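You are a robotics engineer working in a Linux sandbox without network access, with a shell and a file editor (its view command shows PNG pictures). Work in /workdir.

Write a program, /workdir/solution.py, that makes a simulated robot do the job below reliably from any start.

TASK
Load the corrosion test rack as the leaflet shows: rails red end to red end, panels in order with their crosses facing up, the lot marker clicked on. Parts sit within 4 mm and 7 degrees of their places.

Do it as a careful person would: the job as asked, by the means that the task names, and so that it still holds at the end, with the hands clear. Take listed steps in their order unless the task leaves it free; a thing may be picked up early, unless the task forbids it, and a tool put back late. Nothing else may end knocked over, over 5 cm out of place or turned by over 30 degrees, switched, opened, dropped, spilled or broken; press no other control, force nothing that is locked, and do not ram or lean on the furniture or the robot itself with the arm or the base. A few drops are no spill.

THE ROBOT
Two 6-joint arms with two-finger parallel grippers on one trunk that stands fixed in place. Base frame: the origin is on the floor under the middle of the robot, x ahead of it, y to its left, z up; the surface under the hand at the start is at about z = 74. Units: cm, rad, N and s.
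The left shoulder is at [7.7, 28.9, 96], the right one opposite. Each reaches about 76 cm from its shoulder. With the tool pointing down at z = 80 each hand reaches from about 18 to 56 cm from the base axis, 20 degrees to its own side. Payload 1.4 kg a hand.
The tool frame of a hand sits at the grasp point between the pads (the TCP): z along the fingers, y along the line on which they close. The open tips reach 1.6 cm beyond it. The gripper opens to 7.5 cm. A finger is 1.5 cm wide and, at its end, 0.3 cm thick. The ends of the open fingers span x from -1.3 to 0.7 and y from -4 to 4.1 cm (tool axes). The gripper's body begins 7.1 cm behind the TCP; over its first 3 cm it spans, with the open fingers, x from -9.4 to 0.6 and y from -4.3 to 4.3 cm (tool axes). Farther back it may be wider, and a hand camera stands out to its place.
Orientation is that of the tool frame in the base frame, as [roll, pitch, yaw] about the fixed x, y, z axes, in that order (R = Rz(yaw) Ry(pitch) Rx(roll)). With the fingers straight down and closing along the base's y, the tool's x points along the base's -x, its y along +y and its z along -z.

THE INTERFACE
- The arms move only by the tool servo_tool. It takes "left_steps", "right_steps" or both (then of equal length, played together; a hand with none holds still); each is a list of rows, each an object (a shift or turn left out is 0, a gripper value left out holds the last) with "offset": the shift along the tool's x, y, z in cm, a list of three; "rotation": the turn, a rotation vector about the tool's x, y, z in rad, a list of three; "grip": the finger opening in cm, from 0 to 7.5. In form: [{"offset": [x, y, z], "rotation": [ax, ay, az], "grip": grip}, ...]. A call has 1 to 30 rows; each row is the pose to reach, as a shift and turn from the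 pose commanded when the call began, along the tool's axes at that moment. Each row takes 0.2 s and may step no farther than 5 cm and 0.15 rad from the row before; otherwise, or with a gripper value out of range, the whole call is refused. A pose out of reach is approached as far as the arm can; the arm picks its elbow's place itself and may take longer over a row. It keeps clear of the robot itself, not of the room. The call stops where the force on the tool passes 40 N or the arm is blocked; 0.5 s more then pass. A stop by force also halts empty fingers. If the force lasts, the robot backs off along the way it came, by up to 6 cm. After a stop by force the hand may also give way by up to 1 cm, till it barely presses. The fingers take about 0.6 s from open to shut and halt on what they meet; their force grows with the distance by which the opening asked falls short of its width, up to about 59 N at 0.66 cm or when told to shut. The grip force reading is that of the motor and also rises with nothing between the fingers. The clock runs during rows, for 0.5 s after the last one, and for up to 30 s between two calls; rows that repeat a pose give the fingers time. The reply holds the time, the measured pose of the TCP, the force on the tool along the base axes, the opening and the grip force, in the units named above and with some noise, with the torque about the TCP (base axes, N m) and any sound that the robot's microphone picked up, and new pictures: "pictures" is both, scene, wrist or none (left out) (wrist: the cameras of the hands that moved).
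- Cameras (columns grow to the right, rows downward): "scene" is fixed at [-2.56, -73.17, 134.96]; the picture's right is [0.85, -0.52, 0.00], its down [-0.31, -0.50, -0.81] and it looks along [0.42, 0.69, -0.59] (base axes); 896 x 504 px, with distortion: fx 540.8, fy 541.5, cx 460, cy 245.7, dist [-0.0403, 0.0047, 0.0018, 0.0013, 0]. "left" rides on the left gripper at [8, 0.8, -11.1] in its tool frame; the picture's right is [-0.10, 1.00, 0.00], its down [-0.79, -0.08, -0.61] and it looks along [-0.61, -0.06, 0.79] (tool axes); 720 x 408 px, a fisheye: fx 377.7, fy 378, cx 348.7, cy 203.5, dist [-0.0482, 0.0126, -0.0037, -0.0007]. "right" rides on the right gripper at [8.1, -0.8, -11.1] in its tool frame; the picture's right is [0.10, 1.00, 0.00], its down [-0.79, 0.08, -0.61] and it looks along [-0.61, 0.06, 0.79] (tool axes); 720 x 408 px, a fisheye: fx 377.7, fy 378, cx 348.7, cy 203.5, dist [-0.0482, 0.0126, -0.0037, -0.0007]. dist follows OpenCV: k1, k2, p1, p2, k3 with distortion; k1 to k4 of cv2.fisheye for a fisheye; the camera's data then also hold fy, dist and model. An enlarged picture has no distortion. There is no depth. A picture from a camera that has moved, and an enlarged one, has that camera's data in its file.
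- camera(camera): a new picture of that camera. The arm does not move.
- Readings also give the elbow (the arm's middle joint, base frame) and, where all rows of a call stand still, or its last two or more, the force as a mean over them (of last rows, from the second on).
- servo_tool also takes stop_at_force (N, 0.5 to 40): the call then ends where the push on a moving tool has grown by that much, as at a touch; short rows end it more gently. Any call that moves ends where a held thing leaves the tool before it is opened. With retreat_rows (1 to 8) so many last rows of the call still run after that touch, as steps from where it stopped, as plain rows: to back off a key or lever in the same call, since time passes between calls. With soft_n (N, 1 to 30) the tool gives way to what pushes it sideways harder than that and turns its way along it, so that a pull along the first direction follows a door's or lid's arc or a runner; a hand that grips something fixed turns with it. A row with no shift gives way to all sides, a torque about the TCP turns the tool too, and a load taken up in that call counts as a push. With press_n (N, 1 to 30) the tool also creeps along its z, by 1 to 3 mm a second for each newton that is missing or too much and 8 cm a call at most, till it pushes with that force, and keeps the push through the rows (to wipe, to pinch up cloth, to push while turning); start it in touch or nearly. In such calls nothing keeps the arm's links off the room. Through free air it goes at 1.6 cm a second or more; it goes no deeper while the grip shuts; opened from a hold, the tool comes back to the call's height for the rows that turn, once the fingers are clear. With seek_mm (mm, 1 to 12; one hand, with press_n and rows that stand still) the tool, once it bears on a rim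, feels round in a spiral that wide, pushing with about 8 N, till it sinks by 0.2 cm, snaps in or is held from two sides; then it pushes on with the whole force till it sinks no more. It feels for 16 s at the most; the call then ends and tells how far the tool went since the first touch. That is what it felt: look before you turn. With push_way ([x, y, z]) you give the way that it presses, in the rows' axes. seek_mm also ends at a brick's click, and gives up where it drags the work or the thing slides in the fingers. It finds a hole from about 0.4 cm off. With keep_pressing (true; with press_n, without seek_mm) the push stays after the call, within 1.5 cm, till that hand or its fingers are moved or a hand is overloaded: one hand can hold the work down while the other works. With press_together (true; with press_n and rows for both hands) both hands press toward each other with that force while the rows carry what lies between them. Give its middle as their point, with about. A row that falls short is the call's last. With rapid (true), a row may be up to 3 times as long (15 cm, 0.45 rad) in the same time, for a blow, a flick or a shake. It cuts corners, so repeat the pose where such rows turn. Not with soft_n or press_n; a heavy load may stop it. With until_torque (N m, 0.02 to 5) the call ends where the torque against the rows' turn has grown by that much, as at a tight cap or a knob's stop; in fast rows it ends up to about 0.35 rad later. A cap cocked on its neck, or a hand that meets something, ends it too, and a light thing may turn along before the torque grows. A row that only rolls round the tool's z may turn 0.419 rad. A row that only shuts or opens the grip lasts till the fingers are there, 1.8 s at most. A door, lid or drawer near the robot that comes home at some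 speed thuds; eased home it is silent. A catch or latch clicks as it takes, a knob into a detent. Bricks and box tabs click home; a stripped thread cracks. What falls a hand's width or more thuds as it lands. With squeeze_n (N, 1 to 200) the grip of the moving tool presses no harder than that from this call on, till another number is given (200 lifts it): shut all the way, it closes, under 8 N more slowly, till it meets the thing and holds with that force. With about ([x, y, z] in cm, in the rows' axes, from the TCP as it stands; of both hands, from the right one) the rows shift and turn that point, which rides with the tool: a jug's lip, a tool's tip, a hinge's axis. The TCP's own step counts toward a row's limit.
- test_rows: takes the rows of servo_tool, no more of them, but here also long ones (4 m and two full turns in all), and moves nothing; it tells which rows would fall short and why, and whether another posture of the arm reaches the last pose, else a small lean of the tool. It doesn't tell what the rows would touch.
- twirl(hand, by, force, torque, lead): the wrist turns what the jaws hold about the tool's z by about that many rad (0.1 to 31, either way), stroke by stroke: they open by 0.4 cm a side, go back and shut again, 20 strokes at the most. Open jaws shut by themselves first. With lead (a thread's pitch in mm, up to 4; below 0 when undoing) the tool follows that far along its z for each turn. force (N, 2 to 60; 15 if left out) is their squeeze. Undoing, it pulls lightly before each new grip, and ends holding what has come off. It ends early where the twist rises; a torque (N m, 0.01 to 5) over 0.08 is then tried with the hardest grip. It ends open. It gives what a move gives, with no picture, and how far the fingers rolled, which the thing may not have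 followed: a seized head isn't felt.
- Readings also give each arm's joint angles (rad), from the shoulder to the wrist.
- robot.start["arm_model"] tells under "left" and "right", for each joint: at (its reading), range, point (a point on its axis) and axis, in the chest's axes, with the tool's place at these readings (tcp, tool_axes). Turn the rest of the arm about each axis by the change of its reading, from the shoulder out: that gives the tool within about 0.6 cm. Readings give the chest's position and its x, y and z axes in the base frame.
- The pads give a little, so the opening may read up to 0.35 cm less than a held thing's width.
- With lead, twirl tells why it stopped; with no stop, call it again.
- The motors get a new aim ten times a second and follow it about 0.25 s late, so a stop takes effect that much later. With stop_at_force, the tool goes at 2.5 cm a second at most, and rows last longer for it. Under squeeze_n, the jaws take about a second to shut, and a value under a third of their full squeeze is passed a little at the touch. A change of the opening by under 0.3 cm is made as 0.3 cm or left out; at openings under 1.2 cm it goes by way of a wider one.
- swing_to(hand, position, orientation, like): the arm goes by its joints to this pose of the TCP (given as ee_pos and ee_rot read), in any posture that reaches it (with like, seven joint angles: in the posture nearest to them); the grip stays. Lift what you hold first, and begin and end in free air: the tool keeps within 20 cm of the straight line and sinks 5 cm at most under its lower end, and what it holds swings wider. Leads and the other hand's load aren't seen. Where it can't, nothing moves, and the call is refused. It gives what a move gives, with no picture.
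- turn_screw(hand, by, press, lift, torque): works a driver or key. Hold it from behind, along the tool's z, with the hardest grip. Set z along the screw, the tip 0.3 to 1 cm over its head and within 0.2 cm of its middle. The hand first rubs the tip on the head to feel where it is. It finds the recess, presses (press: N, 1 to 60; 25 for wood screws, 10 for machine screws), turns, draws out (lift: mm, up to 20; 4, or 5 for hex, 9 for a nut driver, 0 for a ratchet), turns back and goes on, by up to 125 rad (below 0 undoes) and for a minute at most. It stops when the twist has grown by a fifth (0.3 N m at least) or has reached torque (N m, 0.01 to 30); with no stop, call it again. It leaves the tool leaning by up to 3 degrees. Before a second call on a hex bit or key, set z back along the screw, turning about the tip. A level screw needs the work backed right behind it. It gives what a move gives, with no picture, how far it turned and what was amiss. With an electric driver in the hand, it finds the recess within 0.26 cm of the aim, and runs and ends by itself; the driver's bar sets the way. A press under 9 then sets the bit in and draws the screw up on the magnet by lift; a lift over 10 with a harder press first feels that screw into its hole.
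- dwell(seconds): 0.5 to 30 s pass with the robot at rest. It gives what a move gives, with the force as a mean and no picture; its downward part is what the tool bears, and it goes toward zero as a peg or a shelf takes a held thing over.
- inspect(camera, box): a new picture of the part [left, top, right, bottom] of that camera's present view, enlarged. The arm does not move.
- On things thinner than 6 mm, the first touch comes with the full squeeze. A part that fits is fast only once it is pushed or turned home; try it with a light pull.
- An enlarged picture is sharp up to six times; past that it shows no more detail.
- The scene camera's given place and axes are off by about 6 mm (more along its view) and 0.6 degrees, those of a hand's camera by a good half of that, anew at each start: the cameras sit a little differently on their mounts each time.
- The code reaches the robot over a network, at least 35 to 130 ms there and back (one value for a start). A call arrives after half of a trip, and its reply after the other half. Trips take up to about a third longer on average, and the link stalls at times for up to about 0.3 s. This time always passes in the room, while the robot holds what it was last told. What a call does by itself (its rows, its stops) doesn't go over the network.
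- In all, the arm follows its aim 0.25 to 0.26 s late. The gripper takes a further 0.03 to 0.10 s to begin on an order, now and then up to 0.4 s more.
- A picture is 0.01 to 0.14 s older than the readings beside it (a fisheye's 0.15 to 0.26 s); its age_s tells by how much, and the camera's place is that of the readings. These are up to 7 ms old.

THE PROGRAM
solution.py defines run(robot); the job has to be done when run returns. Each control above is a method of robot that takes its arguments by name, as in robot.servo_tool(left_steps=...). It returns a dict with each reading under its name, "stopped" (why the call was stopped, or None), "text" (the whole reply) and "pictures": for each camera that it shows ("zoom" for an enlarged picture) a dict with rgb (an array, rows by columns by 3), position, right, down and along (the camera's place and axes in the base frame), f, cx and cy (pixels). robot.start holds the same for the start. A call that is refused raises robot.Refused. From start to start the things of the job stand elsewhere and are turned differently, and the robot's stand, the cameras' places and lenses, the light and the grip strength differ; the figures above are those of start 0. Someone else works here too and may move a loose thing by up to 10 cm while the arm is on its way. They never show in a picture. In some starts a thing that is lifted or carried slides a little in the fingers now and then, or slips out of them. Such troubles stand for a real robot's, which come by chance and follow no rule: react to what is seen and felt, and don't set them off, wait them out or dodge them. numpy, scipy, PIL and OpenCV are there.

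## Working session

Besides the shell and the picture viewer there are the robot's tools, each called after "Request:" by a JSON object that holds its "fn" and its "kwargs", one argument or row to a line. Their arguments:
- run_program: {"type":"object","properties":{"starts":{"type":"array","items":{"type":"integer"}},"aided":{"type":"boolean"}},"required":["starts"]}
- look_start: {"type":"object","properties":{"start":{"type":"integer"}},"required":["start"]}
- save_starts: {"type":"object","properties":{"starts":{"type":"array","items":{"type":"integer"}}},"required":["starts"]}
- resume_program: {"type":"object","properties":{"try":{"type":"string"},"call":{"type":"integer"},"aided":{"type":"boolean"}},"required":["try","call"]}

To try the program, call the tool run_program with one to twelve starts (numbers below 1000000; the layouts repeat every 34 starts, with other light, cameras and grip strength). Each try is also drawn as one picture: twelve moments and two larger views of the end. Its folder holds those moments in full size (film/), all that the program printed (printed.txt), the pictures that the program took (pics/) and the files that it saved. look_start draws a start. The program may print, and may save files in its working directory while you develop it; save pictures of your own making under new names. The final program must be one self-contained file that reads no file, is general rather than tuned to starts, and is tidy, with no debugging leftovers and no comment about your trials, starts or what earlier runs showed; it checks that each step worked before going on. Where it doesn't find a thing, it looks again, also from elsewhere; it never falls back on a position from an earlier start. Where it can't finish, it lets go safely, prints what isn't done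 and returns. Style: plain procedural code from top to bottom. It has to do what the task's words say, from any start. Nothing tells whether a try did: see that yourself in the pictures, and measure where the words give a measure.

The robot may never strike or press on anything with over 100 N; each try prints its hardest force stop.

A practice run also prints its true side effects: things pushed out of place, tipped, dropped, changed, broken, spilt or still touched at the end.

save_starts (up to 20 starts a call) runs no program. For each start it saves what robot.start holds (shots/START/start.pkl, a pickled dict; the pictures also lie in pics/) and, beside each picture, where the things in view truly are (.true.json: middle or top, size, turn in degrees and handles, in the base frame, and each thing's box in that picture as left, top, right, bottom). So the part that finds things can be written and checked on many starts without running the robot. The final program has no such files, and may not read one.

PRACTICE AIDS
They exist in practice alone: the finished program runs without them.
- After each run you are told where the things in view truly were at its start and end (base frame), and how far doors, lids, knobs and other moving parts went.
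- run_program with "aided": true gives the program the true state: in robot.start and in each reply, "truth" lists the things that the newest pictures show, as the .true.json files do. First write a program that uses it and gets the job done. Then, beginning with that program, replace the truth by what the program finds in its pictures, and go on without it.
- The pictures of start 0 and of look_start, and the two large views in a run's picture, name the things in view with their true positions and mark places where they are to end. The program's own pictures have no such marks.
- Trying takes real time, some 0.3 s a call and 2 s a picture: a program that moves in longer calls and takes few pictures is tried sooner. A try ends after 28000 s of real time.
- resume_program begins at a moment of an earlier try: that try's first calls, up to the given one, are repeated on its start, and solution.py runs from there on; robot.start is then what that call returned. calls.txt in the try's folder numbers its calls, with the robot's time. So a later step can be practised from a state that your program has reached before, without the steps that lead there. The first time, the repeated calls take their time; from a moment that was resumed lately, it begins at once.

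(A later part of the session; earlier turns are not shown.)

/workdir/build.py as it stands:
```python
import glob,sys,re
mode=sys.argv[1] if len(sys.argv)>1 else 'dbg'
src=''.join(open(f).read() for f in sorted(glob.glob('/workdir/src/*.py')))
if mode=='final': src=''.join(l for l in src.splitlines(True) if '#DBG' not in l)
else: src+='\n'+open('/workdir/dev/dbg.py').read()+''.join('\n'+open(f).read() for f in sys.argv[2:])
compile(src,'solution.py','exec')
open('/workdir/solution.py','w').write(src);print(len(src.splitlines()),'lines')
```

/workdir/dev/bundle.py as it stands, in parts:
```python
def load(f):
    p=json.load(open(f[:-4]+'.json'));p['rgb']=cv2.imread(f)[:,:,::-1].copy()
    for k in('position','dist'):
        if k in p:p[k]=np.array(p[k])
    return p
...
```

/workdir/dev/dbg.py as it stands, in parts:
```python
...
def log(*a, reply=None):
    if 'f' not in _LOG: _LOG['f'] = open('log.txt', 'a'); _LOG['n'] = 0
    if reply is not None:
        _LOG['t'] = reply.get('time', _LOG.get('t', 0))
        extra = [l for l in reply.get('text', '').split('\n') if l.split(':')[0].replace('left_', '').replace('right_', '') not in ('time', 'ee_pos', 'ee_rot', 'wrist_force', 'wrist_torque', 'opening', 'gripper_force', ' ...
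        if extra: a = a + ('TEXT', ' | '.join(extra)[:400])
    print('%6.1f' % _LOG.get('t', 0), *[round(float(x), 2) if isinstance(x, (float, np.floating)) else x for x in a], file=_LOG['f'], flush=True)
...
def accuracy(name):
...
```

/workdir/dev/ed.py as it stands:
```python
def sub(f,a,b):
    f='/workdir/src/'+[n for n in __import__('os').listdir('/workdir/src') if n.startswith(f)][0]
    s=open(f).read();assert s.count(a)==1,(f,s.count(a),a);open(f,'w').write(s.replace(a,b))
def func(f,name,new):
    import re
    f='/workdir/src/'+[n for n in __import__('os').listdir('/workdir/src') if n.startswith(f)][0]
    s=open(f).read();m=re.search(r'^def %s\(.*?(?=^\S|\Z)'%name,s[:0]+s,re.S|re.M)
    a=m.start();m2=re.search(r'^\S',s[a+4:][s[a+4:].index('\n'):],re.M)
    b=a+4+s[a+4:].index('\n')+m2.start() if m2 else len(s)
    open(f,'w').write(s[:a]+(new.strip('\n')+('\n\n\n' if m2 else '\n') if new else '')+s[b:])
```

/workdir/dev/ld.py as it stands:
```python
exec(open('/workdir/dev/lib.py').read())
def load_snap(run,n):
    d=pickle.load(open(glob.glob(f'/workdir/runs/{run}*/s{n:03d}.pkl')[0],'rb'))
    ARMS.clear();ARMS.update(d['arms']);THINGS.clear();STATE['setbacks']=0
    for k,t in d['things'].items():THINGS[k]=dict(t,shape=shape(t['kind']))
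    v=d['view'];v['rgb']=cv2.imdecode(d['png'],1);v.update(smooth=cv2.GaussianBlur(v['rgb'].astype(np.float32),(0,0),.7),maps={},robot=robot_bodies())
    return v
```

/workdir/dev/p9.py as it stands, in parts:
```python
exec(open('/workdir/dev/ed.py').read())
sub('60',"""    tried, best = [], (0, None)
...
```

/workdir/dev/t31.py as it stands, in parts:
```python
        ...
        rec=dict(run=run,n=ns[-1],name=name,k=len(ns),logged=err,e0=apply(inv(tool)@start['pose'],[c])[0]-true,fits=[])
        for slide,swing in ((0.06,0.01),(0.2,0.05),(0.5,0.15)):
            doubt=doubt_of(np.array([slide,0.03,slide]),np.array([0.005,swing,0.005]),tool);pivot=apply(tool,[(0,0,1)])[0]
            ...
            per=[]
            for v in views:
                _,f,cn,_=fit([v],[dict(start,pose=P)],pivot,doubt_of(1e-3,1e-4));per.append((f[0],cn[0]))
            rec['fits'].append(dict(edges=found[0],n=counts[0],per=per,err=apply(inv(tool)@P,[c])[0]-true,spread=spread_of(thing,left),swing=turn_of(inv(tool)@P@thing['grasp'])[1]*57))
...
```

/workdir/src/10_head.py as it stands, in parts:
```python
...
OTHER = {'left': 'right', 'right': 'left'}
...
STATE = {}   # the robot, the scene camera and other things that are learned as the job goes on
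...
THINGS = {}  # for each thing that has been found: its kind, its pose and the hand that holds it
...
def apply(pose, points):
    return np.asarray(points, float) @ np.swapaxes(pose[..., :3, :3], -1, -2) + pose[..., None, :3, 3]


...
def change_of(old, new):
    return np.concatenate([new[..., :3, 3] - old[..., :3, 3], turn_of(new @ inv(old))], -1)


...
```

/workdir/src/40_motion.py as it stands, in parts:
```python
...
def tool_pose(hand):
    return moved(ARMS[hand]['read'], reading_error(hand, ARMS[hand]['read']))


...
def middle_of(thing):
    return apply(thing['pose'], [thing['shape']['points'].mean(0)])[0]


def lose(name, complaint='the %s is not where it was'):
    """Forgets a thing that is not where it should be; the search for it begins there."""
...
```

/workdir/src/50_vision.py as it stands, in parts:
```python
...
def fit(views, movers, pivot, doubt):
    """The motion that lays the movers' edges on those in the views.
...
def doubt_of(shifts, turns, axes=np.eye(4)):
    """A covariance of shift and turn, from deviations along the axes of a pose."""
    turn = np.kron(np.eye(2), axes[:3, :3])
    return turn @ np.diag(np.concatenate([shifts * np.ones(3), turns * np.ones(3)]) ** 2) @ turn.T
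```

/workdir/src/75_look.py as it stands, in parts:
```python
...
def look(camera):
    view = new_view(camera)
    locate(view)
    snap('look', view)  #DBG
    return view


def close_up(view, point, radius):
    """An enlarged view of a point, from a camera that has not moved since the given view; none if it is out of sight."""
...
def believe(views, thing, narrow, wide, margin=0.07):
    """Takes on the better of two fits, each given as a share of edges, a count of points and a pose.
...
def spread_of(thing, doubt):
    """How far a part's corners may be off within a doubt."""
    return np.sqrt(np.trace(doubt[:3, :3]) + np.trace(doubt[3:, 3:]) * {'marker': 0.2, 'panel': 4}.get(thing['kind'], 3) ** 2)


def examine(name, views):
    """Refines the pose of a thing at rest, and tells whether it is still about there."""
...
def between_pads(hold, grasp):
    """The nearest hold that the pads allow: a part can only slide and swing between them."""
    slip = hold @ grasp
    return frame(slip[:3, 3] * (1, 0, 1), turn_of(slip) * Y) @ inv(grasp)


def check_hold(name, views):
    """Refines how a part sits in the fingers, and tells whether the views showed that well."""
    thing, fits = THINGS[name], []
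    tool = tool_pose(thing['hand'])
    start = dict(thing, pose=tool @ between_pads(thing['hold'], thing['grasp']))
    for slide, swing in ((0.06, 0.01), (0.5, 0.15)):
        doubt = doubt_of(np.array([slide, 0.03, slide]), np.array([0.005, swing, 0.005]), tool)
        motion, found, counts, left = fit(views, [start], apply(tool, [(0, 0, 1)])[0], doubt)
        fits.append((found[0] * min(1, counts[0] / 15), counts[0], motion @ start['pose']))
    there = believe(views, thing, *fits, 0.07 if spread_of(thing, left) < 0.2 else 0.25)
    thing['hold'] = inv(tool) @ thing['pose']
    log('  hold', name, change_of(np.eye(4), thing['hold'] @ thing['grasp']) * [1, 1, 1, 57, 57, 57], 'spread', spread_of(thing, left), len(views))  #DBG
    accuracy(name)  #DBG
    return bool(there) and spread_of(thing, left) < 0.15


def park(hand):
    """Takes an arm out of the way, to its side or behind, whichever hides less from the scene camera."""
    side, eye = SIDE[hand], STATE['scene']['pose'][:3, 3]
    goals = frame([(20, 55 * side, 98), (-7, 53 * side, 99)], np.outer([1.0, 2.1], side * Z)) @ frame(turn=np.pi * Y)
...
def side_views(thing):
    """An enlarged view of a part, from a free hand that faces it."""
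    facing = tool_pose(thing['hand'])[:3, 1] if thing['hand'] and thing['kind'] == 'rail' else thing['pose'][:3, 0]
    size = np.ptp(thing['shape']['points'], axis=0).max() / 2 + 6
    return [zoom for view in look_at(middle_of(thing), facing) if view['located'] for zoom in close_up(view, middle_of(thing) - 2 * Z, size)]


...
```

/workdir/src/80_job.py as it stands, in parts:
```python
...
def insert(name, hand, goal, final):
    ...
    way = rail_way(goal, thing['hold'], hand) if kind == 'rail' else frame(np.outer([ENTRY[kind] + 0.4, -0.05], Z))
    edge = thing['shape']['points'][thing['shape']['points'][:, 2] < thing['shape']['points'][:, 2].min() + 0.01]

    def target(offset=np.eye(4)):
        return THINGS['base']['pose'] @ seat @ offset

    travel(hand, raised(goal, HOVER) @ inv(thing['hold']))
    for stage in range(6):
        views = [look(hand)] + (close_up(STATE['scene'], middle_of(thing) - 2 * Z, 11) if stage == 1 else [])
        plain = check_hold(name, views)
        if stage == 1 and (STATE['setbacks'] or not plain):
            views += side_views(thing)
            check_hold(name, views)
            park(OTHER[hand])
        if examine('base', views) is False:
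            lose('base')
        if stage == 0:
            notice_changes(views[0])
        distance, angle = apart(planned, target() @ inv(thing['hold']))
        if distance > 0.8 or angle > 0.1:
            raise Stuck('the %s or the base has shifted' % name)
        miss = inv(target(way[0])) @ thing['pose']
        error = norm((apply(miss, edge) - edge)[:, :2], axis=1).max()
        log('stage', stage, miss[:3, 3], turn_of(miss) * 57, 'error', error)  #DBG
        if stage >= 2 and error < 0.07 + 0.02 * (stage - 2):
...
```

```bash
cd /workdir; python3 dev/t31.py 018; cat > dev/t32.py <<'EOF'
import pickle,numpy as np
from numpy.linalg import norm
np.set_printoptions(precision=2,suppress=True,linewidth=200)
R=pickle.load(open('my/hold_020.pkl','rb'))+pickle.load(open('my/hold_018.pkl','rb'))
e=lambda v:norm(v[[0,2]])
for r in R:
    E=[e(f['err']) for f in r['fits']]
    if max(E)-min(E)>0.13 or min(E)>.25:
        print(r['run'][:-1].replace('_start','.'),r['n'],r['name'][:6],r['k'],'e0 %.2f log %.2f |'%(e(r['e0']),e(r['logged'])),' | '.join('%.2f %.2f '%(x,f['edges'])+' '.join('%d/%d'%(100*a,b) for a,b in f['per']) for x,f in zip(E[::2],r['fits'][::2])),'mid %.2f sp %.2f'%(E[1],r['fits'][2]['spread']))
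for k in (2,3):
    S=[r for r in R if r['k']==k];print(k,len(S),'start',np.mean([e(r['e0']) for r in S]).round(3),'logged',np.mean([e(r['logged']) for r in S]).round(3),[np.mean([e(r['fits'][i]['err']) for r in S]).round(3) for i in range(3)])
EOF
python3 dev/t32.py
```

```text
127
020.36 63 black 2 e0 0.38 log 0.14 | 0.36 0.51 76/76 35/126 | 0.14 0.82 80/77 81/129 mid 0.14 sp 0.06
020.36 111 marker 2 e0 0.26 log 0.25 | 0.25 0.59 59/59 0/0 | 0.12 0.62 63/64 0/0 mid 0.21 sp 0.30
020.40 53 copper 2 e0 0.54 log 0.46 | 0.46 0.59 68/60 48/62 | 0.26 0.85 78/59 90/64 mid 0.29 sp 0.13
020.40 55 copper 3 e0 0.55 log 0.47 | 0.47 0.66 73/60 71/66 51/63 | 0.06 0.69 75/53 54/65 78/62 mid 0.29 sp 0.07
020.40 61 copper 2 e0 0.50 log 0.50 | 0.50 0.71 74/60 69/64 | 0.49 0.78 74/60 84/64 mid 0.50 sp 0.12
020.40 63 copper 3 e0 0.50 log 0.51 | 0.52 0.54 67/59 43/67 52/88 | 0.07 0.58 77/53 18/71 76/88 mid 0.10 sp 0.08
020.40 68 copper 2 e0 0.40 log 0.23 | 0.36 0.68 72/60 62/64 | 0.23 0.81 75/58 88/64 mid 0.25 sp 0.12
020.40 70 copper 3 e0 0.32 log 0.30 | 0.30 0.72 76/58 78/65 52/67 | 0.13 0.76 82/53 64/66 81/65 mid 0.14 sp 0.07
020.40 81 black 2 e0 0.47 log 0.46 | 0.46 0.69 75/72 14/12 | 0.11 0.80 77/75 88/16 mid 0.33 sp 0.26
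020.40 83 black 3 e0 0.49 log 0.47 | 0.47 0.67 74/73 43/12 62/51 | 0.30 0.49 66/76 24/25 26/49 mid 0.19 sp 0.09
020.40 90 black 2 e0 0.44 log 0.42 | 0.42 0.69 77/73 41/19 | 0.14 0.81 80/73 92/23 mid 0.24 sp 0.27
020.40 92 black 3 e0 0.45 log 0.09 | 0.42 0.60 74/75 47/20 51/99 | 0.08 0.80 81/74 73/25 79/100 mid 0.09 sp 0.06
020.40 126 yellow 3 e0 0.02 log 0.11 | 0.11 0.78 80/84 0/0 74/62 | 0.71 0.37 50/76 0/0 10/46 mid 0.16 sp 0.10
020.40 139 green 2 e0 0.49 log 0.49 | 0.49 0.82 83/55 0/0 | 0.45 0.85 81/58 0/0 mid 0.50 sp 0.53
020.40 141 green 3 e0 0.41 log 0.06 | 0.28 0.49 77/55 0/0 36/121 | 0.06 0.81 81/55 0/0 84/123 mid 0.05 sp 0.05
020.40 155 marker 2 e0 0.36 log 0.35 | 0.35 0.57 48/59 62/75 | 0.16 0.62 52/75 64/78 mid 0.24 sp 0.12
020.40 162 marker 2 e0 0.25 log 0.23 | 0.23 0.60 49/60 69/66 | 0.07 0.62 49/71 68/61 mid 0.14 sp 0.14
020.42 12 first  2 e0 0.51 log 0.02 | 0.29 0.58 46/73 53/170 | 0.02 0.78 65/87 82/172 mid 0.03 sp 0.19
020.42 41 zinc 2 e0 0.74 log 0.74 | 0.74 0.62 63/74 0/0 | 0.21 0.75 74/77 0/0 mid 0.67 sp 0.35
020.42 43 zinc 3 e0 0.78 log 0.13 | 0.76 0.53 59/80 0/0 48/119 | 0.13 0.80 75/76 0/0 83/125 mid 0.16 sp 0.06
020.42 56 copper 2 e0 1.11 log 1.11 | 1.11 0.86 86/52 0/0 | 0.81 0.88 80/59 0/0 mid 1.11 sp 0.53
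020.42 58 copper 3 e0 1.17 log 0.10 | 1.14 0.55 79/56 0/0 41/101 | 0.10 0.80 83/63 0/0 78/103 mid 0.15 sp 0.07
020.42 61 copper 2 e0 0.05 log 0.04 | 0.04 0.77 78/63 0/0 | 0.19 0.82 81/64 0/0 mid 0.03 sp 0.63
020.42 75 black 2 e0 0.76 log 0.75 | 0.75 0.71 71/77 0/0 | 0.38 0.78 78/77 0/0 mid 0.71 sp 0.37
020.42 77 black 3 e0 0.77 log 0.03 | 0.76 0.50 72/82 0/0 30/92 | 0.03 0.68 79/77 0/0 57/96 mid 0.13 sp 0.06
020.42 80 black 2 e0 0.04 log 0.03 | 0.03 0.77 77/76 0/0 | 0.32 0.72 74/74 0/0 mid 0.02 sp 0.40
020.42 96 blue 2 e0 0.06 log 0.08 | 0.08 0.76 79/56 73/24 | 1.06 0.60 68/61 20/54 mid 0.12 sp 0.31
020.42 112 yellow 2 e0 0.18 log 0.13 | 0.13 0.56 80/77 34/70 | 0.28 0.46 55/91 27/45 mid 0.11 sp 0.14
020.52 74 copper 2 e0 0.23 log 0.23 | 0.23 0.70 69/78 0/0 | 0.63 0.85 83/74 0/0 mid 0.29 sp 0.41
020.52 107 blue 2 e0 0.15 log 0.29 | 0.12 0.62 81/31 54/86 | 0.30 0.85 76/39 86/87 mid 0.20 sp 0.14
020.65 62 black 2 e0 0.22 log 0.17 | 0.18 0.67 76/72 57/55 | 1.04 0.45 63/77 16/72 mid 0.17 sp 0.15
020.65 64 black 3 e0 0.19 log 0.18 | 0.18 0.68 70/72 68/54 65/60 | 1.03 0.36 62/77 18/70 18/61 mid 0.18 sp 0.09
020.65 88 yellow 2 e0 0.05 log 0.02 | 0.02 0.70 80/74 45/29 | 0.41 0.55 73/75 9/33 mid 0.09 sp 0.23
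018.1 53 zinc 2 e0 0.05 log 0.06 | 0.06 0.76 75/57 0/0 | 0.35 0.77 70/65 0/0 mid 0.07 sp 0.49
018.1 75 copper 2 e0 0.02 log 0.15 | 0.02 0.70 69/59 0/0 | 0.15 0.78 77/58 0/0 mid 0.06 sp 0.49
018.1 78 copper 2 e0 0.11 log 0.24 | 0.11 0.65 64/57 0/0 | 0.24 0.80 80/56 0/0 mid 0.11 sp 0.50
018.1 121 blue 2 e0 0.07 log 0.07 | 0.07 0.74 78/71 0/0 | 0.23 0.75 77/72 0/0 mid 0.14 sp 0.32
018.1 129 blue 2 e0 0.03 log 0.04 | 0.04 0.76 79/71 0/0 | 0.35 0.77 78/74 0/0 mid 0.12 sp 0.32
018.1 144 yellow 2 e0 0.08 log 0.05 | 0.05 0.74 78/73 57/25 | 0.70 0.70 84/69 0/0 mid 0.02 sp 0.38
018.1 146 yellow 3 e0 0.05 log 0.02 | 0.02 0.75 74/78 73/25 73/65 | 0.49 0.48 72/73 23/14 23/52 mid 0.34 sp 0.07
018.1 159 green 2 e0 0.06 log 0.07 | 0.07 0.73 77/69 0/0 | 0.27 0.72 72/73 0/0 mid 0.16 sp 0.37
018.11 74 black 2 e0 0.04 log 0.06 | 0.07 0.75 78/72 73/71 | 0.26 0.81 77/73 86/71 mid 0.18 sp 0.26
018.11 89 blue 2 e0 0.06 log 0.06 | 0.06 0.69 77/74 62/76 | 0.25 0.74 77/71 71/75 mid 0.11 sp 0.29
018.11 119 green 2 e0 0.50 log 0.47 | 0.48 0.73 79/73 66/80 | 0.12 0.84 80/76 86/84 mid 0.32 sp 0.21
018.11 121 green 3 e0 0.42 log 0.47 | 0.47 0.68 77/74 67/81 60/125 | 0.07 0.83 81/75 84/87 81/128 mid 0.07 sp 0.05
018.11 125 green 2 e0 0.62 log 0.20 | 0.59 0.66 86/76 49/79 | 0.10 0.86 84/77 88/80 mid 0.40 sp 0.23
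018.11 127 green 3 e0 0.21 log 0.14 | 0.14 0.68 83/77 88/78 41/112 | 0.42 0.48 78/76 54/75 20/112 mid 0.12 sp 0.06
018.14 102 green 2 e0 0.48 log 0.48 | 0.38 0.39 65/71 20/124 | 0.03 0.81 77/55 89/122 mid 0.03 sp 0.07
018.14 104 green 3 e0 0.52 log 0.52 | 0.26 0.39 64/76 28/125 28/109 | 0.03 0.76 74/55 73/122 85/105 mid 0.03 sp 0.05
018.14 110 green 2 e0 0.61 log 0.61 | 0.52 0.35 70/68 12/124 | 0.06 0.80 70/55 90/122 mid 0.06 sp 0.07
018.14 112 green 3 e0 0.52 log 0.53 | 0.32 0.32 65/72 23/124 20/118 | 0.05 0.76 73/55 81/122 79/116 mid 0.05 sp 0.05
018.15 72 black 2 e0 0.11 log 0.08 | 0.08 0.70 76/72 65/68 | 1.11 0.49 72/74 17/57 mid 0.03 sp 0.22
018.15 87 blue 2 e0 0.13 log 0.07 | 0.07 0.61 73/56 46/45 | 0.93 0.57 75/60 12/44 mid 0.10 sp 0.18
018.15 103 yellow 2 e0 0.22 log 0.05 | 0.18 0.65 73/75 57/98 | 0.05 0.78 78/76 74/109 mid 0.04 sp 0.12
018.7 72 blue 2 e0 0.60 log 0.60 | 0.57 0.41 74/66 16/92 | 0.03 0.63 81/55 65/91 mid 0.05 sp 0.09
018.7 74 blue 3 e0 0.60 log 0.60 | 0.40 0.34 74/69 22/92 21/124 | 0.06 0.67 73/56 61/92 73/120 mid 0.06 sp 0.05
2 156 start 0.16 logged 0.123 [np.float64(0.129), np.float64(0.104), np.float64(0.136)]
3 74 start 0.174 logged 0.111 [np.float64(0.143), np.float64(0.081), np.float64(0.103)]
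```

```bash
cd /workdir; python3 - <<'EOF'
s=open('dev/t31.py').read()
s=s.replace("for slide,swing in ((0.06,0.01),(0.2,0.05),(0.5,0.15)):","allv=views\n        for slide,swing,views in [(a,b,V) for V in ([allv] if len(allv)==2 else [allv,allv[::2]]) for a,b in ((0.06,0.01),(0.2,0.05),(0.5,0.15))]:")
s=s.replace("            for v in views:\n                _,f,cn","            for v in views[:0]:\n                _,f,cn")
open('dev/t31.py','w').write(s)
EOF
python3 dev/t31.py 020; python3 dev/t31.py 018; cat > dev/t32.py <<'EOF'
import pickle,numpy as np
from numpy.linalg import norm
np.set_printoptions(precision=3,suppress=True,linewidth=200)
R=pickle.load(open('my/hold_020.pkl','rb'))+pickle.load(open('my/hold_018.pkl','rb'))
e=lambda v:norm(v[[0,2]])
def stat(E):E=np.array(E);return 'mean %.3f  >.2: %d >.3: %d max %.2f'%(E.mean(),(E>.2).sum(),(E>.3).sum(),E.max())
def choose(F,pen):return F[int(np.argmax([f['edges']-p for f,p in zip(F,pen)]))]
S=[r for r in R if r['k']==3]
for tag,sl in (('3v',slice(0,3)),('pair',slice(3,6))):
    for pen in ((0,9,.07),(0,0,0),(0,.01,.03),(0,.02,.05),(0,.03,.07),(9,0,.03)):
        print(tag,pen,stat([e(choose(r['fits'][sl],pen)['err']) for r in S]))
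S=[r for r in R if r['k']==2]
for good in (True,False):
  T=[r for r in S if (r['fits'][2]['spread']<.2)==good];print('spread<.2',good,len(T))
  for pen in ((0,9,.07),(0,9,.25),(0,0,0),(0,.01,.03),(0,.02,.05),(0,.03,.07),(0,.07,.15),(0,.1,.25)):
        print(' 2v',pen,stat([e(choose(r['fits'],pen)['err']) for r in T]))
for thr in (.08,.12,.16,9):
    T=[r for r in S if r['fits'][2]['spread']<.15 and norm(choose(r['fits'],(0,.02,.05))['err']-r['e0'])<thr*1.5]
    print('plain',thr*1.5,len(T),len(S),stat([e(choose(r['fits'],(0,.02,.05))['err']) for r in T]))
EOF
python3 dev/t32.py
```

```text
103
127
3v (0, 9, 0.07) mean 0.085  >.2: 4 >.3: 3 max 0.52
3v (0, 0, 0) mean 0.076  >.2: 2 >.3: 1 max 0.42
3v (0, 0.01, 0.03) mean 0.075  >.2: 2 >.3: 1 max 0.42
3v (0, 0.02, 0.05) mean 0.081  >.2: 3 >.3: 2 max 0.52
3v (0, 0.03, 0.07) mean 0.081  >.2: 3 >.3: 2 max 0.52
3v (9, 0, 0.03) mean 0.079  >.2: 3 >.3: 1 max 0.42
pair (0, 9, 0.07) mean 0.071  >.2: 1 >.3: 1 max 0.47
pair (0, 0, 0) mean 0.071  >.2: 0 >.3: 0 max 0.20
pair (0, 0.01, 0.03) mean 0.070  >.2: 0 >.3: 0 max 0.19
pair (0, 0.02, 0.05) mean 0.071  >.2: 0 >.3: 0 max 0.19
pair (0, 0.03, 0.07) mean 0.069  >.2: 0 >.3: 0 max 0.19
pair (9, 0, 0.03) mean 0.078  >.2: 1 >.3: 1 max 0.36
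spread<.2 True 111
 2v (0, 9, 0.07) mean 0.083  >.2: 7 >.3: 3 max 0.50
 2v (0, 9, 0.25) mean 0.091  >.2: 7 >.3: 4 max 0.50
 2v (0, 0, 0) mean 0.077  >.2: 5 >.3: 1 max 0.49
 2v (0, 0.01, 0.03) mean 0.076  >.2: 5 >.3: 1 max 0.50
 2v (0, 0.02, 0.05) mean 0.076  >.2: 5 >.3: 1 max 0.50
 2v (0, 0.03, 0.07) mean 0.077  >.2: 6 >.3: 1 max 0.50
 2v (0, 0.07, 0.15) mean 0.081  >.2: 5 >.3: 2 max 0.50
 2v (0, 0.1, 0.25) mean 0.084  >.2: 6 >.3: 2 max 0.50
spread<.2 False 45
 2v (0, 9, 0.07) mean 0.167  >.2: 11 >.3: 5 max 1.11
 2v (0, 9, 0.25) mean 0.190  >.2: 13 >.3: 8 max 1.11
 2v (0, 0, 0) mean 0.149  >.2: 8 >.3: 4 max 0.92
 2v (0, 0.01, 0.03) mean 0.160  >.2: 10 >.3: 4 max 1.11
 2v (0, 0.02, 0.05) mean 0.168  >.2: 12 >.3: 5 max 1.11
 2v (0, 0.03, 0.07) mean 0.170  >.2: 11 >.3: 5 max 1.11
 2v (0, 0.07, 0.15) mean 0.185  >.2: 14 >.3: 7 max 1.11
 2v (0, 0.1, 0.25) mean 0.186  >.2: 13 >.3: 8 max 1.11
plain 0.12 66 156 mean 0.060  >.2: 0 >.3: 0 max 0.16
plain 0.18 85 156 mean 0.072  >.2: 3 >.3: 1 max 0.50
plain 0.24 95 156 mean 0.072  >.2: 3 >.3: 1 max 0.50
plain 13.5 104 156 mean 0.074  >.2: 4 >.3: 1 max 0.50
```

```bash
cd /workdir; cat > dev/p10.py <<'EOF'
exec(open('/workdir/dev/ed.py').read())
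func('75','check_hold','''
def check_hold(name, views):
    """Refines how a part sits in the fingers, and tells whether it is there.

    The less the views pin it down, the better a far slide has to match before it is believed."""
    thing, fits = THINGS[name], []
    tool = tool_pose(thing['hand'])
    start = dict(thing, pose=tool @ between_pads(thing['hold'], thing['grasp']))
    for slide, swing in ((0.06, 0.01), (0.2, 0.05), (0.5, 0.15)):
        doubt = doubt_of(np.array([slide, 0.03, slide]), np.array([0.005, swing, 0.005]), tool)
        motion, found, counts, left = fit(views, [start], apply(tool, [(0, 0, 1)])[0], doubt)
        fits.append((found[0] * min(1, counts[0] / 15), counts[0], motion @ start['pose']))
    margin = np.interp(spread_of(thing, left), (0.1, 0.18, 0.24), (0.02, 0.07, 0.25))
    there = believe(views, thing, fits[0], fits[2] if fits[2][0] > fits[1][0] + 0.03 else fits[1], margin)
    thing['hold'] = inv(tool) @ thing['pose']
    log('  hold', name, change_of(np.eye(4), thing['hold'] @ thing['grasp']) * [1, 1, 1, 57, 57, 57], 'spread', spread_of(thing, left), len(views))  #DBG
    accuracy(name)  #DBG
    return there
''')
sub('80',"""        views = [look(hand)] + (close_up(STATE['scene'], middle_of(thing) - 2 * Z, 11) if stage == 1 else [])
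        plain = check_hold(name, views)
        if stage == 1 and (STATE['setbacks'] or not plain):
            views += side_views(thing)
            check_hold(name, views)
            park(OTHER[hand])
        if examine('base', views) is False:
            lose('base')
""","""        views = [look(hand)]
        if stage == 1:
            views += side_views(thing) or close_up(STATE['scene'], middle_of(thing) - 2 * Z, 11)
        check_hold(name, views)
        if examine('base', views) is False:
            lose('base')
        park(OTHER[hand])
""")
EOF
python3 dev/p10.py; python3 build.py dbg; grep -n 'park(' src/*.py | cut -c1-100
```

```text
2088 lines
src/75_look.py:147:def park(hand):
src/75_look.py:164:                park(OTHER[hand])
src/75_look.py:204:        park(hand)
src/75_look.py:246:        park(hand)
src/80_job.py:114:        park(OTHER[hand])
src/80_job.py:180:    park(OTHER[hand])
src/80_job.py:251:    park(giver)
src/80_job.py:276:    park(OTHER[step['hand']])
src/80_job.py:297:        park(hand)
src/80_job.py:332:            park(hand)
```

Request:
{"fn": "run_program", "kwargs": {
  "starts": [68,43,44,47,50,51,53,54],
  "aided": true
}}

```text
start 68: the program ran to its end; ended at 894 s after 557 calls; force stops 0; side effects: none; picture: runs/021_start68/film.png
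truly, at the start (base frame, cm): panel rack base middle [41.8, -13.0, 77.4], turned -90.0 degrees; slotted rail middle [28.3, -15.3, 76.7], turned -78.0 degrees; slotted rail middle [58.6, -8.6, 74.4], turned 82.0 degrees; zinc plated test panel middle [42.6, -40.0, 78.9], turned 180.0 degrees; copper plated test panel middle [50.0, 5.9, 78.9], turned 0.0 degrees; black oxide test panel middle [49.7, -32.1, 78.9], turned 180.0 degrees; blue painted test panel middle [43.0, 14.0, 78.9], turned 180.0 degrees; yellow painted test panel middle [35.7, -32.0, 78.9], turned 0.0 degrees; green painted test panel middle [36.0, 6.0, 78.9], turned 180.0 degrees; lot marker middle [27.3, -44.2, 76.1], turned -47.0 degrees; corrosion test kit board middle [39.8, -13.0, 75.3], turned -90.0 degrees; yellow banana plug middle [50.2, 37.0, 74.6], turned -90.0 degrees; yellow banana plug middle [50.2, 33.0, 74.6], turned -90.0 degrees; red banana plug middle [50.2, 28.5, 74.6], turned -90.0 degrees; red banana plug middle [50.2, 24.5, 74.6], turned -90.0 degrees
truly, at the end (base frame, cm): panel rack base middle [41.9, -12.9, 77.4], turned -90.0 degrees; slotted rail middle [43.4, -12.9, 78.2], turned -90.0 degrees; slotted rail middle [40.4, -12.9, 78.2], turned -90.0 degrees; zinc plated test panel middle [41.9, -4.7, 81.5], turned -90.0 degrees; copper plated test panel middle [42.0, -7.6, 81.5], turned -90.0 degrees; black oxide test panel middle [41.9, -10.5, 81.5], turned -90.0 degrees; blue painted test panel middle [41.9, -13.4, 81.5], turned -90.0 degrees; yellow painted test panel middle [42.0, -16.3, 81.5], turned -90.0 degrees; green painted test panel middle [41.9, -19.2, 81.5], turned -90.0 degrees; lot marker middle [41.8, -24.3, 79.9], turned -93.0 degrees; black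 banana plug middle [50.2, -56.5, 74.6], turned -90.0 degrees; black banana plug middle [50.2, -52.5, 74.6], turned -90.0 degrees; green banana plug middle [50.2, -61.0, 74.6], turned -90.0 degrees; green banana plug middle [50.2, -65.0, 74.6], turned -90.0 degrees; yellow banana plug middle [50.2, 37.0, 74.6], turned -90.0 degrees; yellow banana plug middle [50.2, 33.0, 74.6], turned -90.0 degrees
setback second rail the second rail is not where it was
setback marker the marker did not go in

start 43: the program ran to its end; ended at 670 s after 420 calls; force stops 0; side effects: none; picture: runs/021_start43/film.png
truly, at the start (base frame, cm): panel rack base middle [42.5, -13.8, 77.4], turned -92.0 degrees; slotted rail middle [33.0, -13.5, 76.7], turned -92.0 degrees; slotted rail middle [54.7, -9.5, 76.7], turned -87.0 degrees; zinc plated test panel middle [42.6, -40.9, 78.9], turned 178.0 degrees; copper plated test panel middle [51.1, 4.9, 78.9], turned -2.0 degrees; black oxide test panel middle [49.9, -33.1, 78.9], turned 178.0 degrees; blue painted test panel middle [44.3, 13.1, 78.9], turned 178.0 degrees; yellow painted test panel middle [35.9, -32.6, 78.9], turned -2.0 degrees; green painted test panel middle [37.1, 5.3, 78.9], turned 178.0 degrees; lot marker middle [26.0, -47.0, 76.1], turned -74.0 degrees; corrosion test kit board middle [40.5, -13.8, 75.3], turned -92.0 degrees; black banana plug middle [50.2, -52.5, 74.6], turned -90.0 degrees; black banana plug middle [50.2, -56.5, 74.6], turned -90.0 degrees; red banana plug middle [50.2, 24.5, 74.6], turned -90.0 degrees; green banana plug middle [50.2, -61.0, 74.6], turned -90.0 degrees; red banana plug middle [50.2, 28.5, 74.6], turned -90.0 degrees
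truly, at the end (base frame, cm): panel rack base middle [42.5, -13.9, 77.4], turned -92.0 degrees; slotted rail middle [41.0, -13.8, 78.2], turned -92.0 degrees; slotted rail middle [44.0, -13.9, 78.2], turned -92.0 degrees; zinc plated test panel middle [42.8, -5.7, 81.5], turned -92.0 degrees; copper plated test panel middle [42.7, -8.6, 81.5], turned -92.0 degrees; black oxide test panel middle [42.7, -11.5, 81.5], turned -92.0 degrees; blue painted test panel middle [42.6, -14.4, 81.5], turned -92.0 degrees; yellow painted test panel middle [42.4, -17.3, 81.5], turned -92.0 degrees; green painted test panel middle [42.4, -20.2, 81.5], turned -92.0 degrees; lot marker middle [42.2, -25.3, 79.9], turned -134.0 degrees; black banana plug middle [50.2, -56.5, 74.6], turned -90.0 degrees; black banana plug middle [50.2, -52.5, 74.6], turned -90.0 degrees; green banana plug middle [50.2, -61.0, 74.6], turned -90.0 degrees; green banana plug middle [50.2, -65.0, 74.6], turned -90.0 degrees; yellow banana plug middle [50.2, 37.0, 74.6], turned -90.0 degrees; yellow banana plug middle [50.2, 33.0, 74.6], turned -90.0 degrees

start 44: the program ran to its end; ended at 730 s after 424 calls; force stops 0; side effects: none; picture: runs/021_start44/film.png
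truly, at the start (base frame, cm): panel rack base middle [42.3, -15.0, 77.4], turned -89.0 degrees; slotted rail middle [32.8, -15.2, 76.7], turned -89.0 degrees; slotted rail middle [51.8, -14.8, 76.7], turned 91.0 degrees; zinc plated test panel middle [43.8, -42.0, 78.9], turned -179.0 degrees; copper plated test panel middle [50.0, 4.2, 78.9], turned 1.0 degrees; black oxide test panel middle [50.7, -33.8, 78.9], turned -179.0 degrees; blue painted test panel middle [42.8, 12.0, 78.9], turned -179.0 degrees; yellow painted test panel middle [36.7, -34.1, 78.9], turned 1.0 degrees; green painted test panel middle [36.0, 3.9, 78.9], turned -179.0 degrees; lot marker middle [31.1, -47.5, 76.1], turned 3.0 degrees; corrosion test kit board middle [40.3, -15.0, 75.3], turned -89.0 degrees; red banana plug middle [50.2, 24.5, 74.6], turned -90.0 degrees; leaflet middle [69.2, -9.8, 87.3], turned -89.0 degrees; red banana plug middle [50.2, 28.5, 74.6], turned -90.0 degrees; black banana plug middle [50.2, -52.5, 74.6], turned -90.0 degrees; yellow banana plug middle [50.2, 33.0, 74.6], turned -90.0 degrees
truly, at the end (base frame, cm): panel rack base middle [42.5, -15.1, 77.4], turned -89.0 degrees; slotted rail middle [44.0, -15.1, 78.2], turned -89.0 degrees; slotted rail middle [41.0, -15.2, 78.2], turned -89.0 degrees; zinc plated test panel middle [42.3, -6.9, 81.5], turned -89.0 degrees; copper plated test panel middle [42.5, -9.8, 81.5], turned -89.0 degrees; black oxide test panel middle [42.6, -12.7, 81.5], turned -89.0 degrees; blue painted test panel middle [42.5, -15.6, 81.5], turned -89.0 degrees; yellow painted test panel middle [42.6, -18.5, 81.5], turned -89.0 degrees; green painted test panel middle [42.8, -21.4, 81.5], turned -89.0 degrees; lot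 marker middle [42.7, -26.5, 79.9], turned -108.0 degrees; yellow banana plug middle [50.2, 37.0, 74.6], turned -90.0 degrees; yellow banana plug middle [50.2, 33.0, 74.6], turned -90.0 degrees

start 47: the program ran to its end; ended at 557 s after 296 calls; force stops 0; side effects: corrosion marker on the floor; picture: runs/021_start47/film.png
truly, at the start (base frame, cm): panel rack base middle [42.7, -13.0, 77.4], turned -88.0 degrees; slotted rail middle [35.1, -22.1, 76.7], turned 97.0 degrees; slotted rail middle [50.4, -19.2, 76.7], turned 92.0 degrees; zinc plated test panel middle [42.7, -46.5, 78.9], turned -178.0 degrees; copper plated test panel middle [48.4, -0.3, 78.9], turned 2.0 degrees; black oxide test panel middle [49.5, -38.3, 78.9], turned -178.0 degrees; blue painted test panel middle [41.2, 7.5, 78.9], turned -178.0 degrees; yellow painted test panel middle [35.5, -38.7, 78.9], turned 2.0 degrees; green painted test panel middle [34.4, -0.7, 78.9], turned -178.0 degrees; lot marker middle [23.1, -20.0, 76.1], turned 171.0 degrees; corrosion test kit board middle [38.9, -19.6, 75.3], turned -88.0 degrees; red banana plug middle [50.2, 23.5, 74.6], turned -90.0 degrees; yellow banana plug middle [50.2, 28.0, 74.6], turned -90.0 degrees; red banana plug middle [50.2, 19.5, 74.6], turned -90.0 degrees; yellow banana plug middle [50.2, 32.0, 74.6], turned -90.0 degrees; leaflet middle [71.9, -10.6, 87.3], turned -98.0 degrees
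truly, at the end (base frame, cm): panel rack base middle [40.8, -18.3, 77.4], turned -88.0 degrees; slotted rail middle [35.1, -22.1, 76.7], turned 97.0 degrees; slotted rail middle [42.3, -18.2, 78.2], turned -88.0 degrees; zinc plated test panel middle [42.7, -46.5, 78.9], turned -178.0 degrees; copper plated test panel middle [48.4, -0.3, 78.9], turned 2.0 degrees; black oxide test panel middle [49.5, -38.3, 78.9], turned -178.0 degrees; blue painted test panel middle [41.2, 7.5, 78.9], turned -178.0 degrees; yellow painted test panel middle [35.5, -38.7, 78.9], turned 2.0 degrees; green painted test panel middle [34.4, -0.7, 78.9], turned -178.0 degrees; lot marker middle [2.1, -74.9, 0.9], turned -167.0 degrees; black banana plug middle [50.2, -57.5, 74.6], turned -90.0 degrees; black banana plug middle [50.2, -61.5, 74.6], turned -90.0 degrees; green banana plug middle [50.2, -66.0, 74.6], turned -90.0 degrees; green banana plug middle [50.2, -70.0, 74.6], turned -90.0 degrees
setback first rail the base is not where it was
setback second rail the marker is not where it was
setback second rail cannot find: marker
setback second rail cannot find: marker
setback second rail cannot find: marker
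setback second rail cannot find: marker
setback second rail cannot find: marker
setback second rail cannot find: marker
setback second rail cannot find: marker
Stopped: cannot find: marker. Not done: second rail, zinc, copper, black, blue, yellow, green, marker.

start 50: the program ran to its end; ended at 756 s after 479 calls; force stops 0; side effects: none; picture: runs/021_start50/film.png
truly, at the start (base frame, cm): panel rack base middle [46.4, -17.4, 77.4], turned -99.0 degrees; slotted rail middle [37.2, -13.4, 76.7], turned -93.0 degrees; slotted rail middle [56.2, -14.4, 76.7], turned 87.0 degrees; zinc plated test panel middle [46.3, -40.9, 78.9], turned 177.0 degrees; copper plated test panel middle [55.7, 4.6, 78.9], turned -3.0 degrees; black oxide test panel middle [53.7, -33.3, 78.9], turned 177.0 degrees; blue painted test panel middle [49.1, 13.0, 78.9], turned 177.0 degrees; yellow painted test panel middle [39.7, -32.6, 78.9], turned -3.0 degrees; green painted test panel middle [41.7, 5.4, 78.9], turned 177.0 degrees; lot marker middle [32.4, -47.7, 76.1], turned 2.0 degrees; corrosion test kit board middle [44.7, -13.8, 75.3], turned -93.0 degrees; red banana plug middle [55.2, 24.5, 74.6], turned -90.0 degrees; red banana plug middle [55.2, 28.5, 74.6], turned -90.0 degrees; yellow banana plug middle [55.2, 33.0, 74.6], turned -90.0 degrees; black banana plug middle [55.2, -52.5, 74.6], turned -90.0 degrees; yellow banana plug middle [55.2, 37.0, 74.6], turned -90.0 degrees
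truly, at the end (base frame, cm): panel rack base middle [46.4, -17.5, 77.4], turned -98.0 degrees; slotted rail middle [48.0, -17.8, 78.2], turned -98.0 degrees; slotted rail middle [45.0, -17.4, 78.2], turned -98.0 degrees; zinc plated test panel middle [47.7, -9.5, 81.5], turned -98.0 degrees; copper plated test panel middle [47.3, -12.3, 81.5], turned -98.0 degrees; black oxide test panel middle [46.8, -15.2, 81.5], turned -98.0 degrees; blue painted test panel middle [46.6, -18.1, 81.5], turned -98.0 degrees; yellow painted test panel middle [46.0, -20.9, 81.5], turned -98.0 degrees; green painted test panel middle [45.7, -23.8, 81.5], turned -98.0 degrees; lot marker middle [44.8, -28.8, 79.9], turned -118.0 degrees; black banana plug middle [55.2, -56.5, 74.6], turned -90.0 degrees; black banana plug middle [55.2, -52.5, 74.6], turned -90.0 degrees; green banana plug middle [55.2, -61.0, 74.6], turned -90.0 degrees; green banana plug middle [55.2, -65.0, 74.6], turned -90.0 degrees

start 51: the program ran to its end; ended at 815 s after 523 calls; force stops 0; side effects: none; picture: runs/021_start51/film.png
truly, at the start (base frame, cm): panel rack base middle [37.1, -9.3, 77.4], turned -89.0 degrees; slotted rail middle [23.2, -12.3, 76.7], turned 84.0 degrees; slotted rail middle [49.5, -13.4, 76.7], turned 99.0 degrees; zinc plated test panel middle [38.8, -36.3, 78.9], turned -179.0 degrees; copper plated test panel middle [44.7, 9.9, 78.9], turned 1.0 degrees; black oxide test panel middle [45.6, -28.1, 78.9], turned -179.0 degrees; blue painted test panel middle [37.5, 17.7, 78.9], turned -179.0 degrees; yellow painted test panel middle [31.6, -28.4, 78.9], turned 1.0 degrees; green painted test panel middle [30.7, 9.6, 78.9], turned -179.0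 degrees; lot marker middle [29.3, -44.4, 76.1], turned -10.0 degrees; black banana plug middle [45.2, -47.5, 74.6], turned -90.0 degrees; black banana plug middle [45.2, -51.5, 74.6], turned -90.0 degrees; red banana plug middle [45.2, 29.5, 74.6], turned -90.0 degrees; green banana plug middle [45.2, -56.0, 74.6], turned -90.0 degrees; red banana plug middle [45.2, 33.5, 74.6], turned -90.0 degrees; green banana plug middle [45.2, -60.0, 74.6], turned -90.0 degrees
truly, at the end (base frame, cm): panel rack base middle [37.1, -9.4, 77.4], turned -89.0 degrees; slotted rail middle [35.6, -9.5, 78.2], turned -89.0 degrees; slotted rail middle [38.6, -9.4, 78.2], turned -89.0 degrees; zinc plated test panel middle [36.9, -1.2, 81.5], turned -89.0 degrees; copper plated test panel middle [37.0, -4.1, 81.5], turned -89.0 degrees; black oxide test panel middle [37.1, -7.0, 81.5], turned -89.0 degrees; blue painted test panel middle [37.2, -9.9, 81.5], turned -89.0 degrees; yellow painted test panel middle [37.2, -12.8, 81.5], turned -89.0 degrees; green painted test panel middle [37.3, -15.7, 81.5], turned -89.0 degrees; lot marker middle [30.0, -44.5, 76.1], turned -17.0 degrees; green banana plug middle [45.2, -56.0, 74.6], turned -90.0 degrees; black banana plug middle [45.2, -51.5, 74.6], turned -90.0 degrees; green banana plug middle [45.2, -60.0, 74.6], turned -90.0 degrees; black banana plug middle [45.2, -47.5, 74.6], turned -90.0 degrees; yellow banana plug middle [45.2, 42.0, 74.6], turned -90.0 degrees; yellow banana plug middle [45.2, 38.0, 74.6], turned -90.0 degrees
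setback marker the marker is not where it was
setback marker the marker is not where it was
setback marker the marker is not where it was
setback marker the marker is not where it was
setback marker the marker is not where it was
setback marker the marker is not where it was
setback marker the hand met something above the marker
setback marker the marker is not where it was
Stopped: the marker is not where it was. Not done: marker.

start 53: the program ran to its end; ended at 699 s after 424 calls; force stops 0; side effects: none; picture: runs/021_start53/film.png
truly, at the start (base frame, cm): panel rack base middle [46.4, -24.6, 77.4], turned -90.0 degrees; slotted rail middle [36.9, -24.7, 76.7], turned -90.0 degrees; slotted rail middle [52.4, -23.0, 76.7], turned 85.0 degrees; zinc plated test panel middle [47.5, -51.6, 78.9], turned -180.0 degrees; copper plated test panel middle [54.3, -5.6, 78.9], turned 0.0 degrees; black oxide test panel middle [54.5, -43.6, 78.9], turned -180.0 degrees; blue painted test panel middle [47.2, 2.4, 78.9], turned -180.0 degrees; yellow painted test panel middle [40.5, -43.6, 78.9], turned 0.0 degrees; green painted test panel middle [40.3, -5.6, 78.9], turned -180.0 degrees; lot marker middle [39.4, -57.9, 76.1], turned -68.0 degrees; corrosion test kit board middle [44.4, -24.6, 75.3], turned -90.0 degrees; yellow banana plug middle [55.2, 27.0, 74.6], turned -90.0 degrees; yellow banana plug middle [55.2, 23.0, 74.6], turned -90.0 degrees; red banana plug middle [55.2, 18.5, 74.6], turned -90.0 degrees; red banana plug middle [55.2, 14.5, 74.6], turned -90.0 degrees
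truly, at the end (base frame, cm): panel rack base middle [46.5, -24.4, 77.4], turned -90.0 degrees; slotted rail middle [48.0, -24.4, 78.2], turned -90.0 degrees; slotted rail middle [45.0, -24.4, 78.2], turned -90.0 degrees; zinc plated test panel middle [46.5, -16.2, 81.5], turned -90.0 degrees; copper plated test panel middle [46.7, -19.1, 81.5], turned -90.0 degrees; black oxide test panel middle [46.6, -22.0, 81.5], turned -90.0 degrees; blue painted test panel middle [46.5, -24.9, 81.5], turned -90.0 degrees; yellow painted test panel middle [46.5, -27.8, 81.5], turned -90.0 degrees; green painted test panel middle [46.4, -30.7, 81.5], turned -90.0 degrees; lot marker middle [46.5, -35.8, 79.9], turned -132.0 degrees; black banana plug middle [55.2, -62.5, 74.6], turned -90.0 degrees

start 54: the program ran to its end; ended at 882 s after 546 calls; force stops 0; side effects: none; picture: runs/021_start54/film.png
truly, at the start (base frame, cm): panel rack base middle [34.3, -1.8, 77.4], turned 91.0 degrees; slotted rail middle [40.7, -9.1, 76.7], turned -90.0 degrees; slotted rail middle [61.9, -11.5, 76.7], turned 89.0 degrees; zinc plated test panel middle [51.0, -36.2, 78.9], turned 180.0 degrees; copper plated test panel middle [58.3, 9.8, 78.9], turned 0.0 degrees; black oxide test panel middle [58.1, -28.2, 78.9], turned 180.0 degrees; blue painted test panel middle [51.4, 17.8, 78.9], turned 180.0 degrees; yellow painted test panel middle [44.1, -28.1, 78.9], turned 0.0 degrees; green painted test panel middle [44.3, 9.9, 78.9], turned 180.0 degrees; lot marker middle [35.2, -31.0, 76.1], turned 13.0 degrees; corrosion test kit board middle [48.2, -9.1, 75.3], turned -90.0 degrees; black banana plug middle [60.2, -47.5, 74.6], turned -90.0 degrees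; red banana plug middle [60.2, 29.5, 74.6], turned -90.0 degrees; black banana plug middle [60.2, -51.5, 74.6], turned -90.0 degrees; green banana plug middle [60.2, -56.0, 74.6], turned -90.0 degrees; red banana plug middle [60.2, 33.5, 74.6], turned -90.0 degrees
truly, at the end (base frame, cm): panel rack base middle [35.3, -2.2, 77.4], turned 89.0 degrees; slotted rail middle [36.8, -2.3, 78.2], turned 89.0 degrees; slotted rail middle [33.9, -2.2, 78.2], turned 89.0 degrees; zinc plated test panel middle [35.3, -10.5, 81.5], turned 89.0 degrees; copper plated test panel middle [35.1, -7.6, 81.5], turned 89.0 degrees; black oxide test panel middle [35.4, -4.7, 81.5], turned 89.0 degrees; blue painted test panel middle [35.3, -1.8, 81.5], turned 89.0 degrees; yellow painted test panel middle [35.4, 1.1, 81.5], turned 89.0 degrees; green painted test panel middle [35.4, 4.0, 81.5], turned 89.0 degrees; lot marker middle [35.5, 9.2, 79.9], turned -170.0 degrees
setback black the black did not go in
```

```bash
cd /workdir; ./ev 021 47 14 0 1 | cut -c1-130; grep 'THING marker\|guess marker' runs/021_start47/log.txt | head -5 | cut -c1-130; ls runs/021_start47/film
```

```text
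45.1 s6r
  match first rail edges 0.77 0.78 211 [-0.01 0.02 0. 0. -0.01 -0.04]
51.4 s7r
  match first rail edges 0.7 0.72 168 [-0.01 0.01 0. 0.01 -0.01 -0.07]
  closing first rail [ 0.06 0.04 0.03 -0.2 0.17 0.08]
57.4 s8r
  match first rail edges 0.76 0.77 87 [-0.01 0.02 -0. -0.03 -0.01 0.07]
  hold first rail [ 0.08 -0.01 0.04 -0.01 0.13 -0.07] spread 0.19 1
  ACC first rail [-1.83 -5.21 -0.04] tool [-5.17 -1.95 0.06]
  STEP first rail place right 0.36 None
66.8 s9r
  match first rail edges 0.72 0.73 87 [-0. -0.01 0. 0.03 -0.01 -0.03]
  hold first rail [ 0.09 -0.01 0.03 0. 0.11 -0.05] spread 0.19 1
  ACC first rail [-1.87 -5.21 0.03] tool [ 5.16 2.02 -0.01]
  SETBACK the base is not where it was 

  servo right 2 F [1.5 0.9 0.2] op 0.72 lag [-0.02 0.11 -0.02 0.75 0.06 0.13] TEXT heard: thud, thud, thud
143.8 s20r
  match first rail edges 0.78 0.78 70 [-0. 0. 0. 0.02 0.02 0.01]
  hold first rail [ 0.1 -0.01 0.01 -0.02 0.21 -0.06] spread 0.27 1
  ACC first rail [-0.01 -0.03 -0.05] tool [0.03 0.01 0.05]
  inserted [-0.05 -0.03 0.05] [-0.27 0.29 0.17]
148.9 s21r
148.9 s22sz
  match first rail edges 0.84 0.84 487 [-0.01 0.03 -0.01 0.05 -0. 0.04]
  seat check first rail True [-0.01 0.03 -0.01] 0.05 spread 0.06 2
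  STEP second rail pick right 0.98 0.8 [ 0. 0. -1. 6.01 0. 2.66]
160.1 s23r
  match second rail edges 0.84 0.85 259 [ 0. -0.03 0.01 -0. -0. -0.12]
  match marker edges 0.08 0.15 108 [ 0.04 0.01 -0. -0. 0. -0.93]
  SETBACK the marker is not where it was 

  16.5    guess marker [ 23.22 -19.75  76.1 ] [-0.62  0.79 -0.  ] edges 0.72 colours 0.91
  16.5    guess marker [ 23.58 -19.42  76.5 ] [ 0. -0.  1.] edges 0.45 colours 0.75
  16.5    guess marker [ 23.81 -20.3   75.3 ] [-0. -0.  1.] edges 0.46 colours 0.88
  16.5 THING marker [ 23.22 -19.75  76.1 ] [ 40.4   83.27 -40.4 ] True [ 2. -1.]
 170.0    guess marker [ 22.28 -20.41  76.1 ] [ 0.04 -1.    0.  ] edges 0.28 colours 0.0
00_0s.png
01_38s.png
02_64s.png
03_100s.png
04_134s.png
05_165s.png
06_209s.png
07_260s.png
08_309s.png
09_382s.png
10_469s.png
11_557s.png
```

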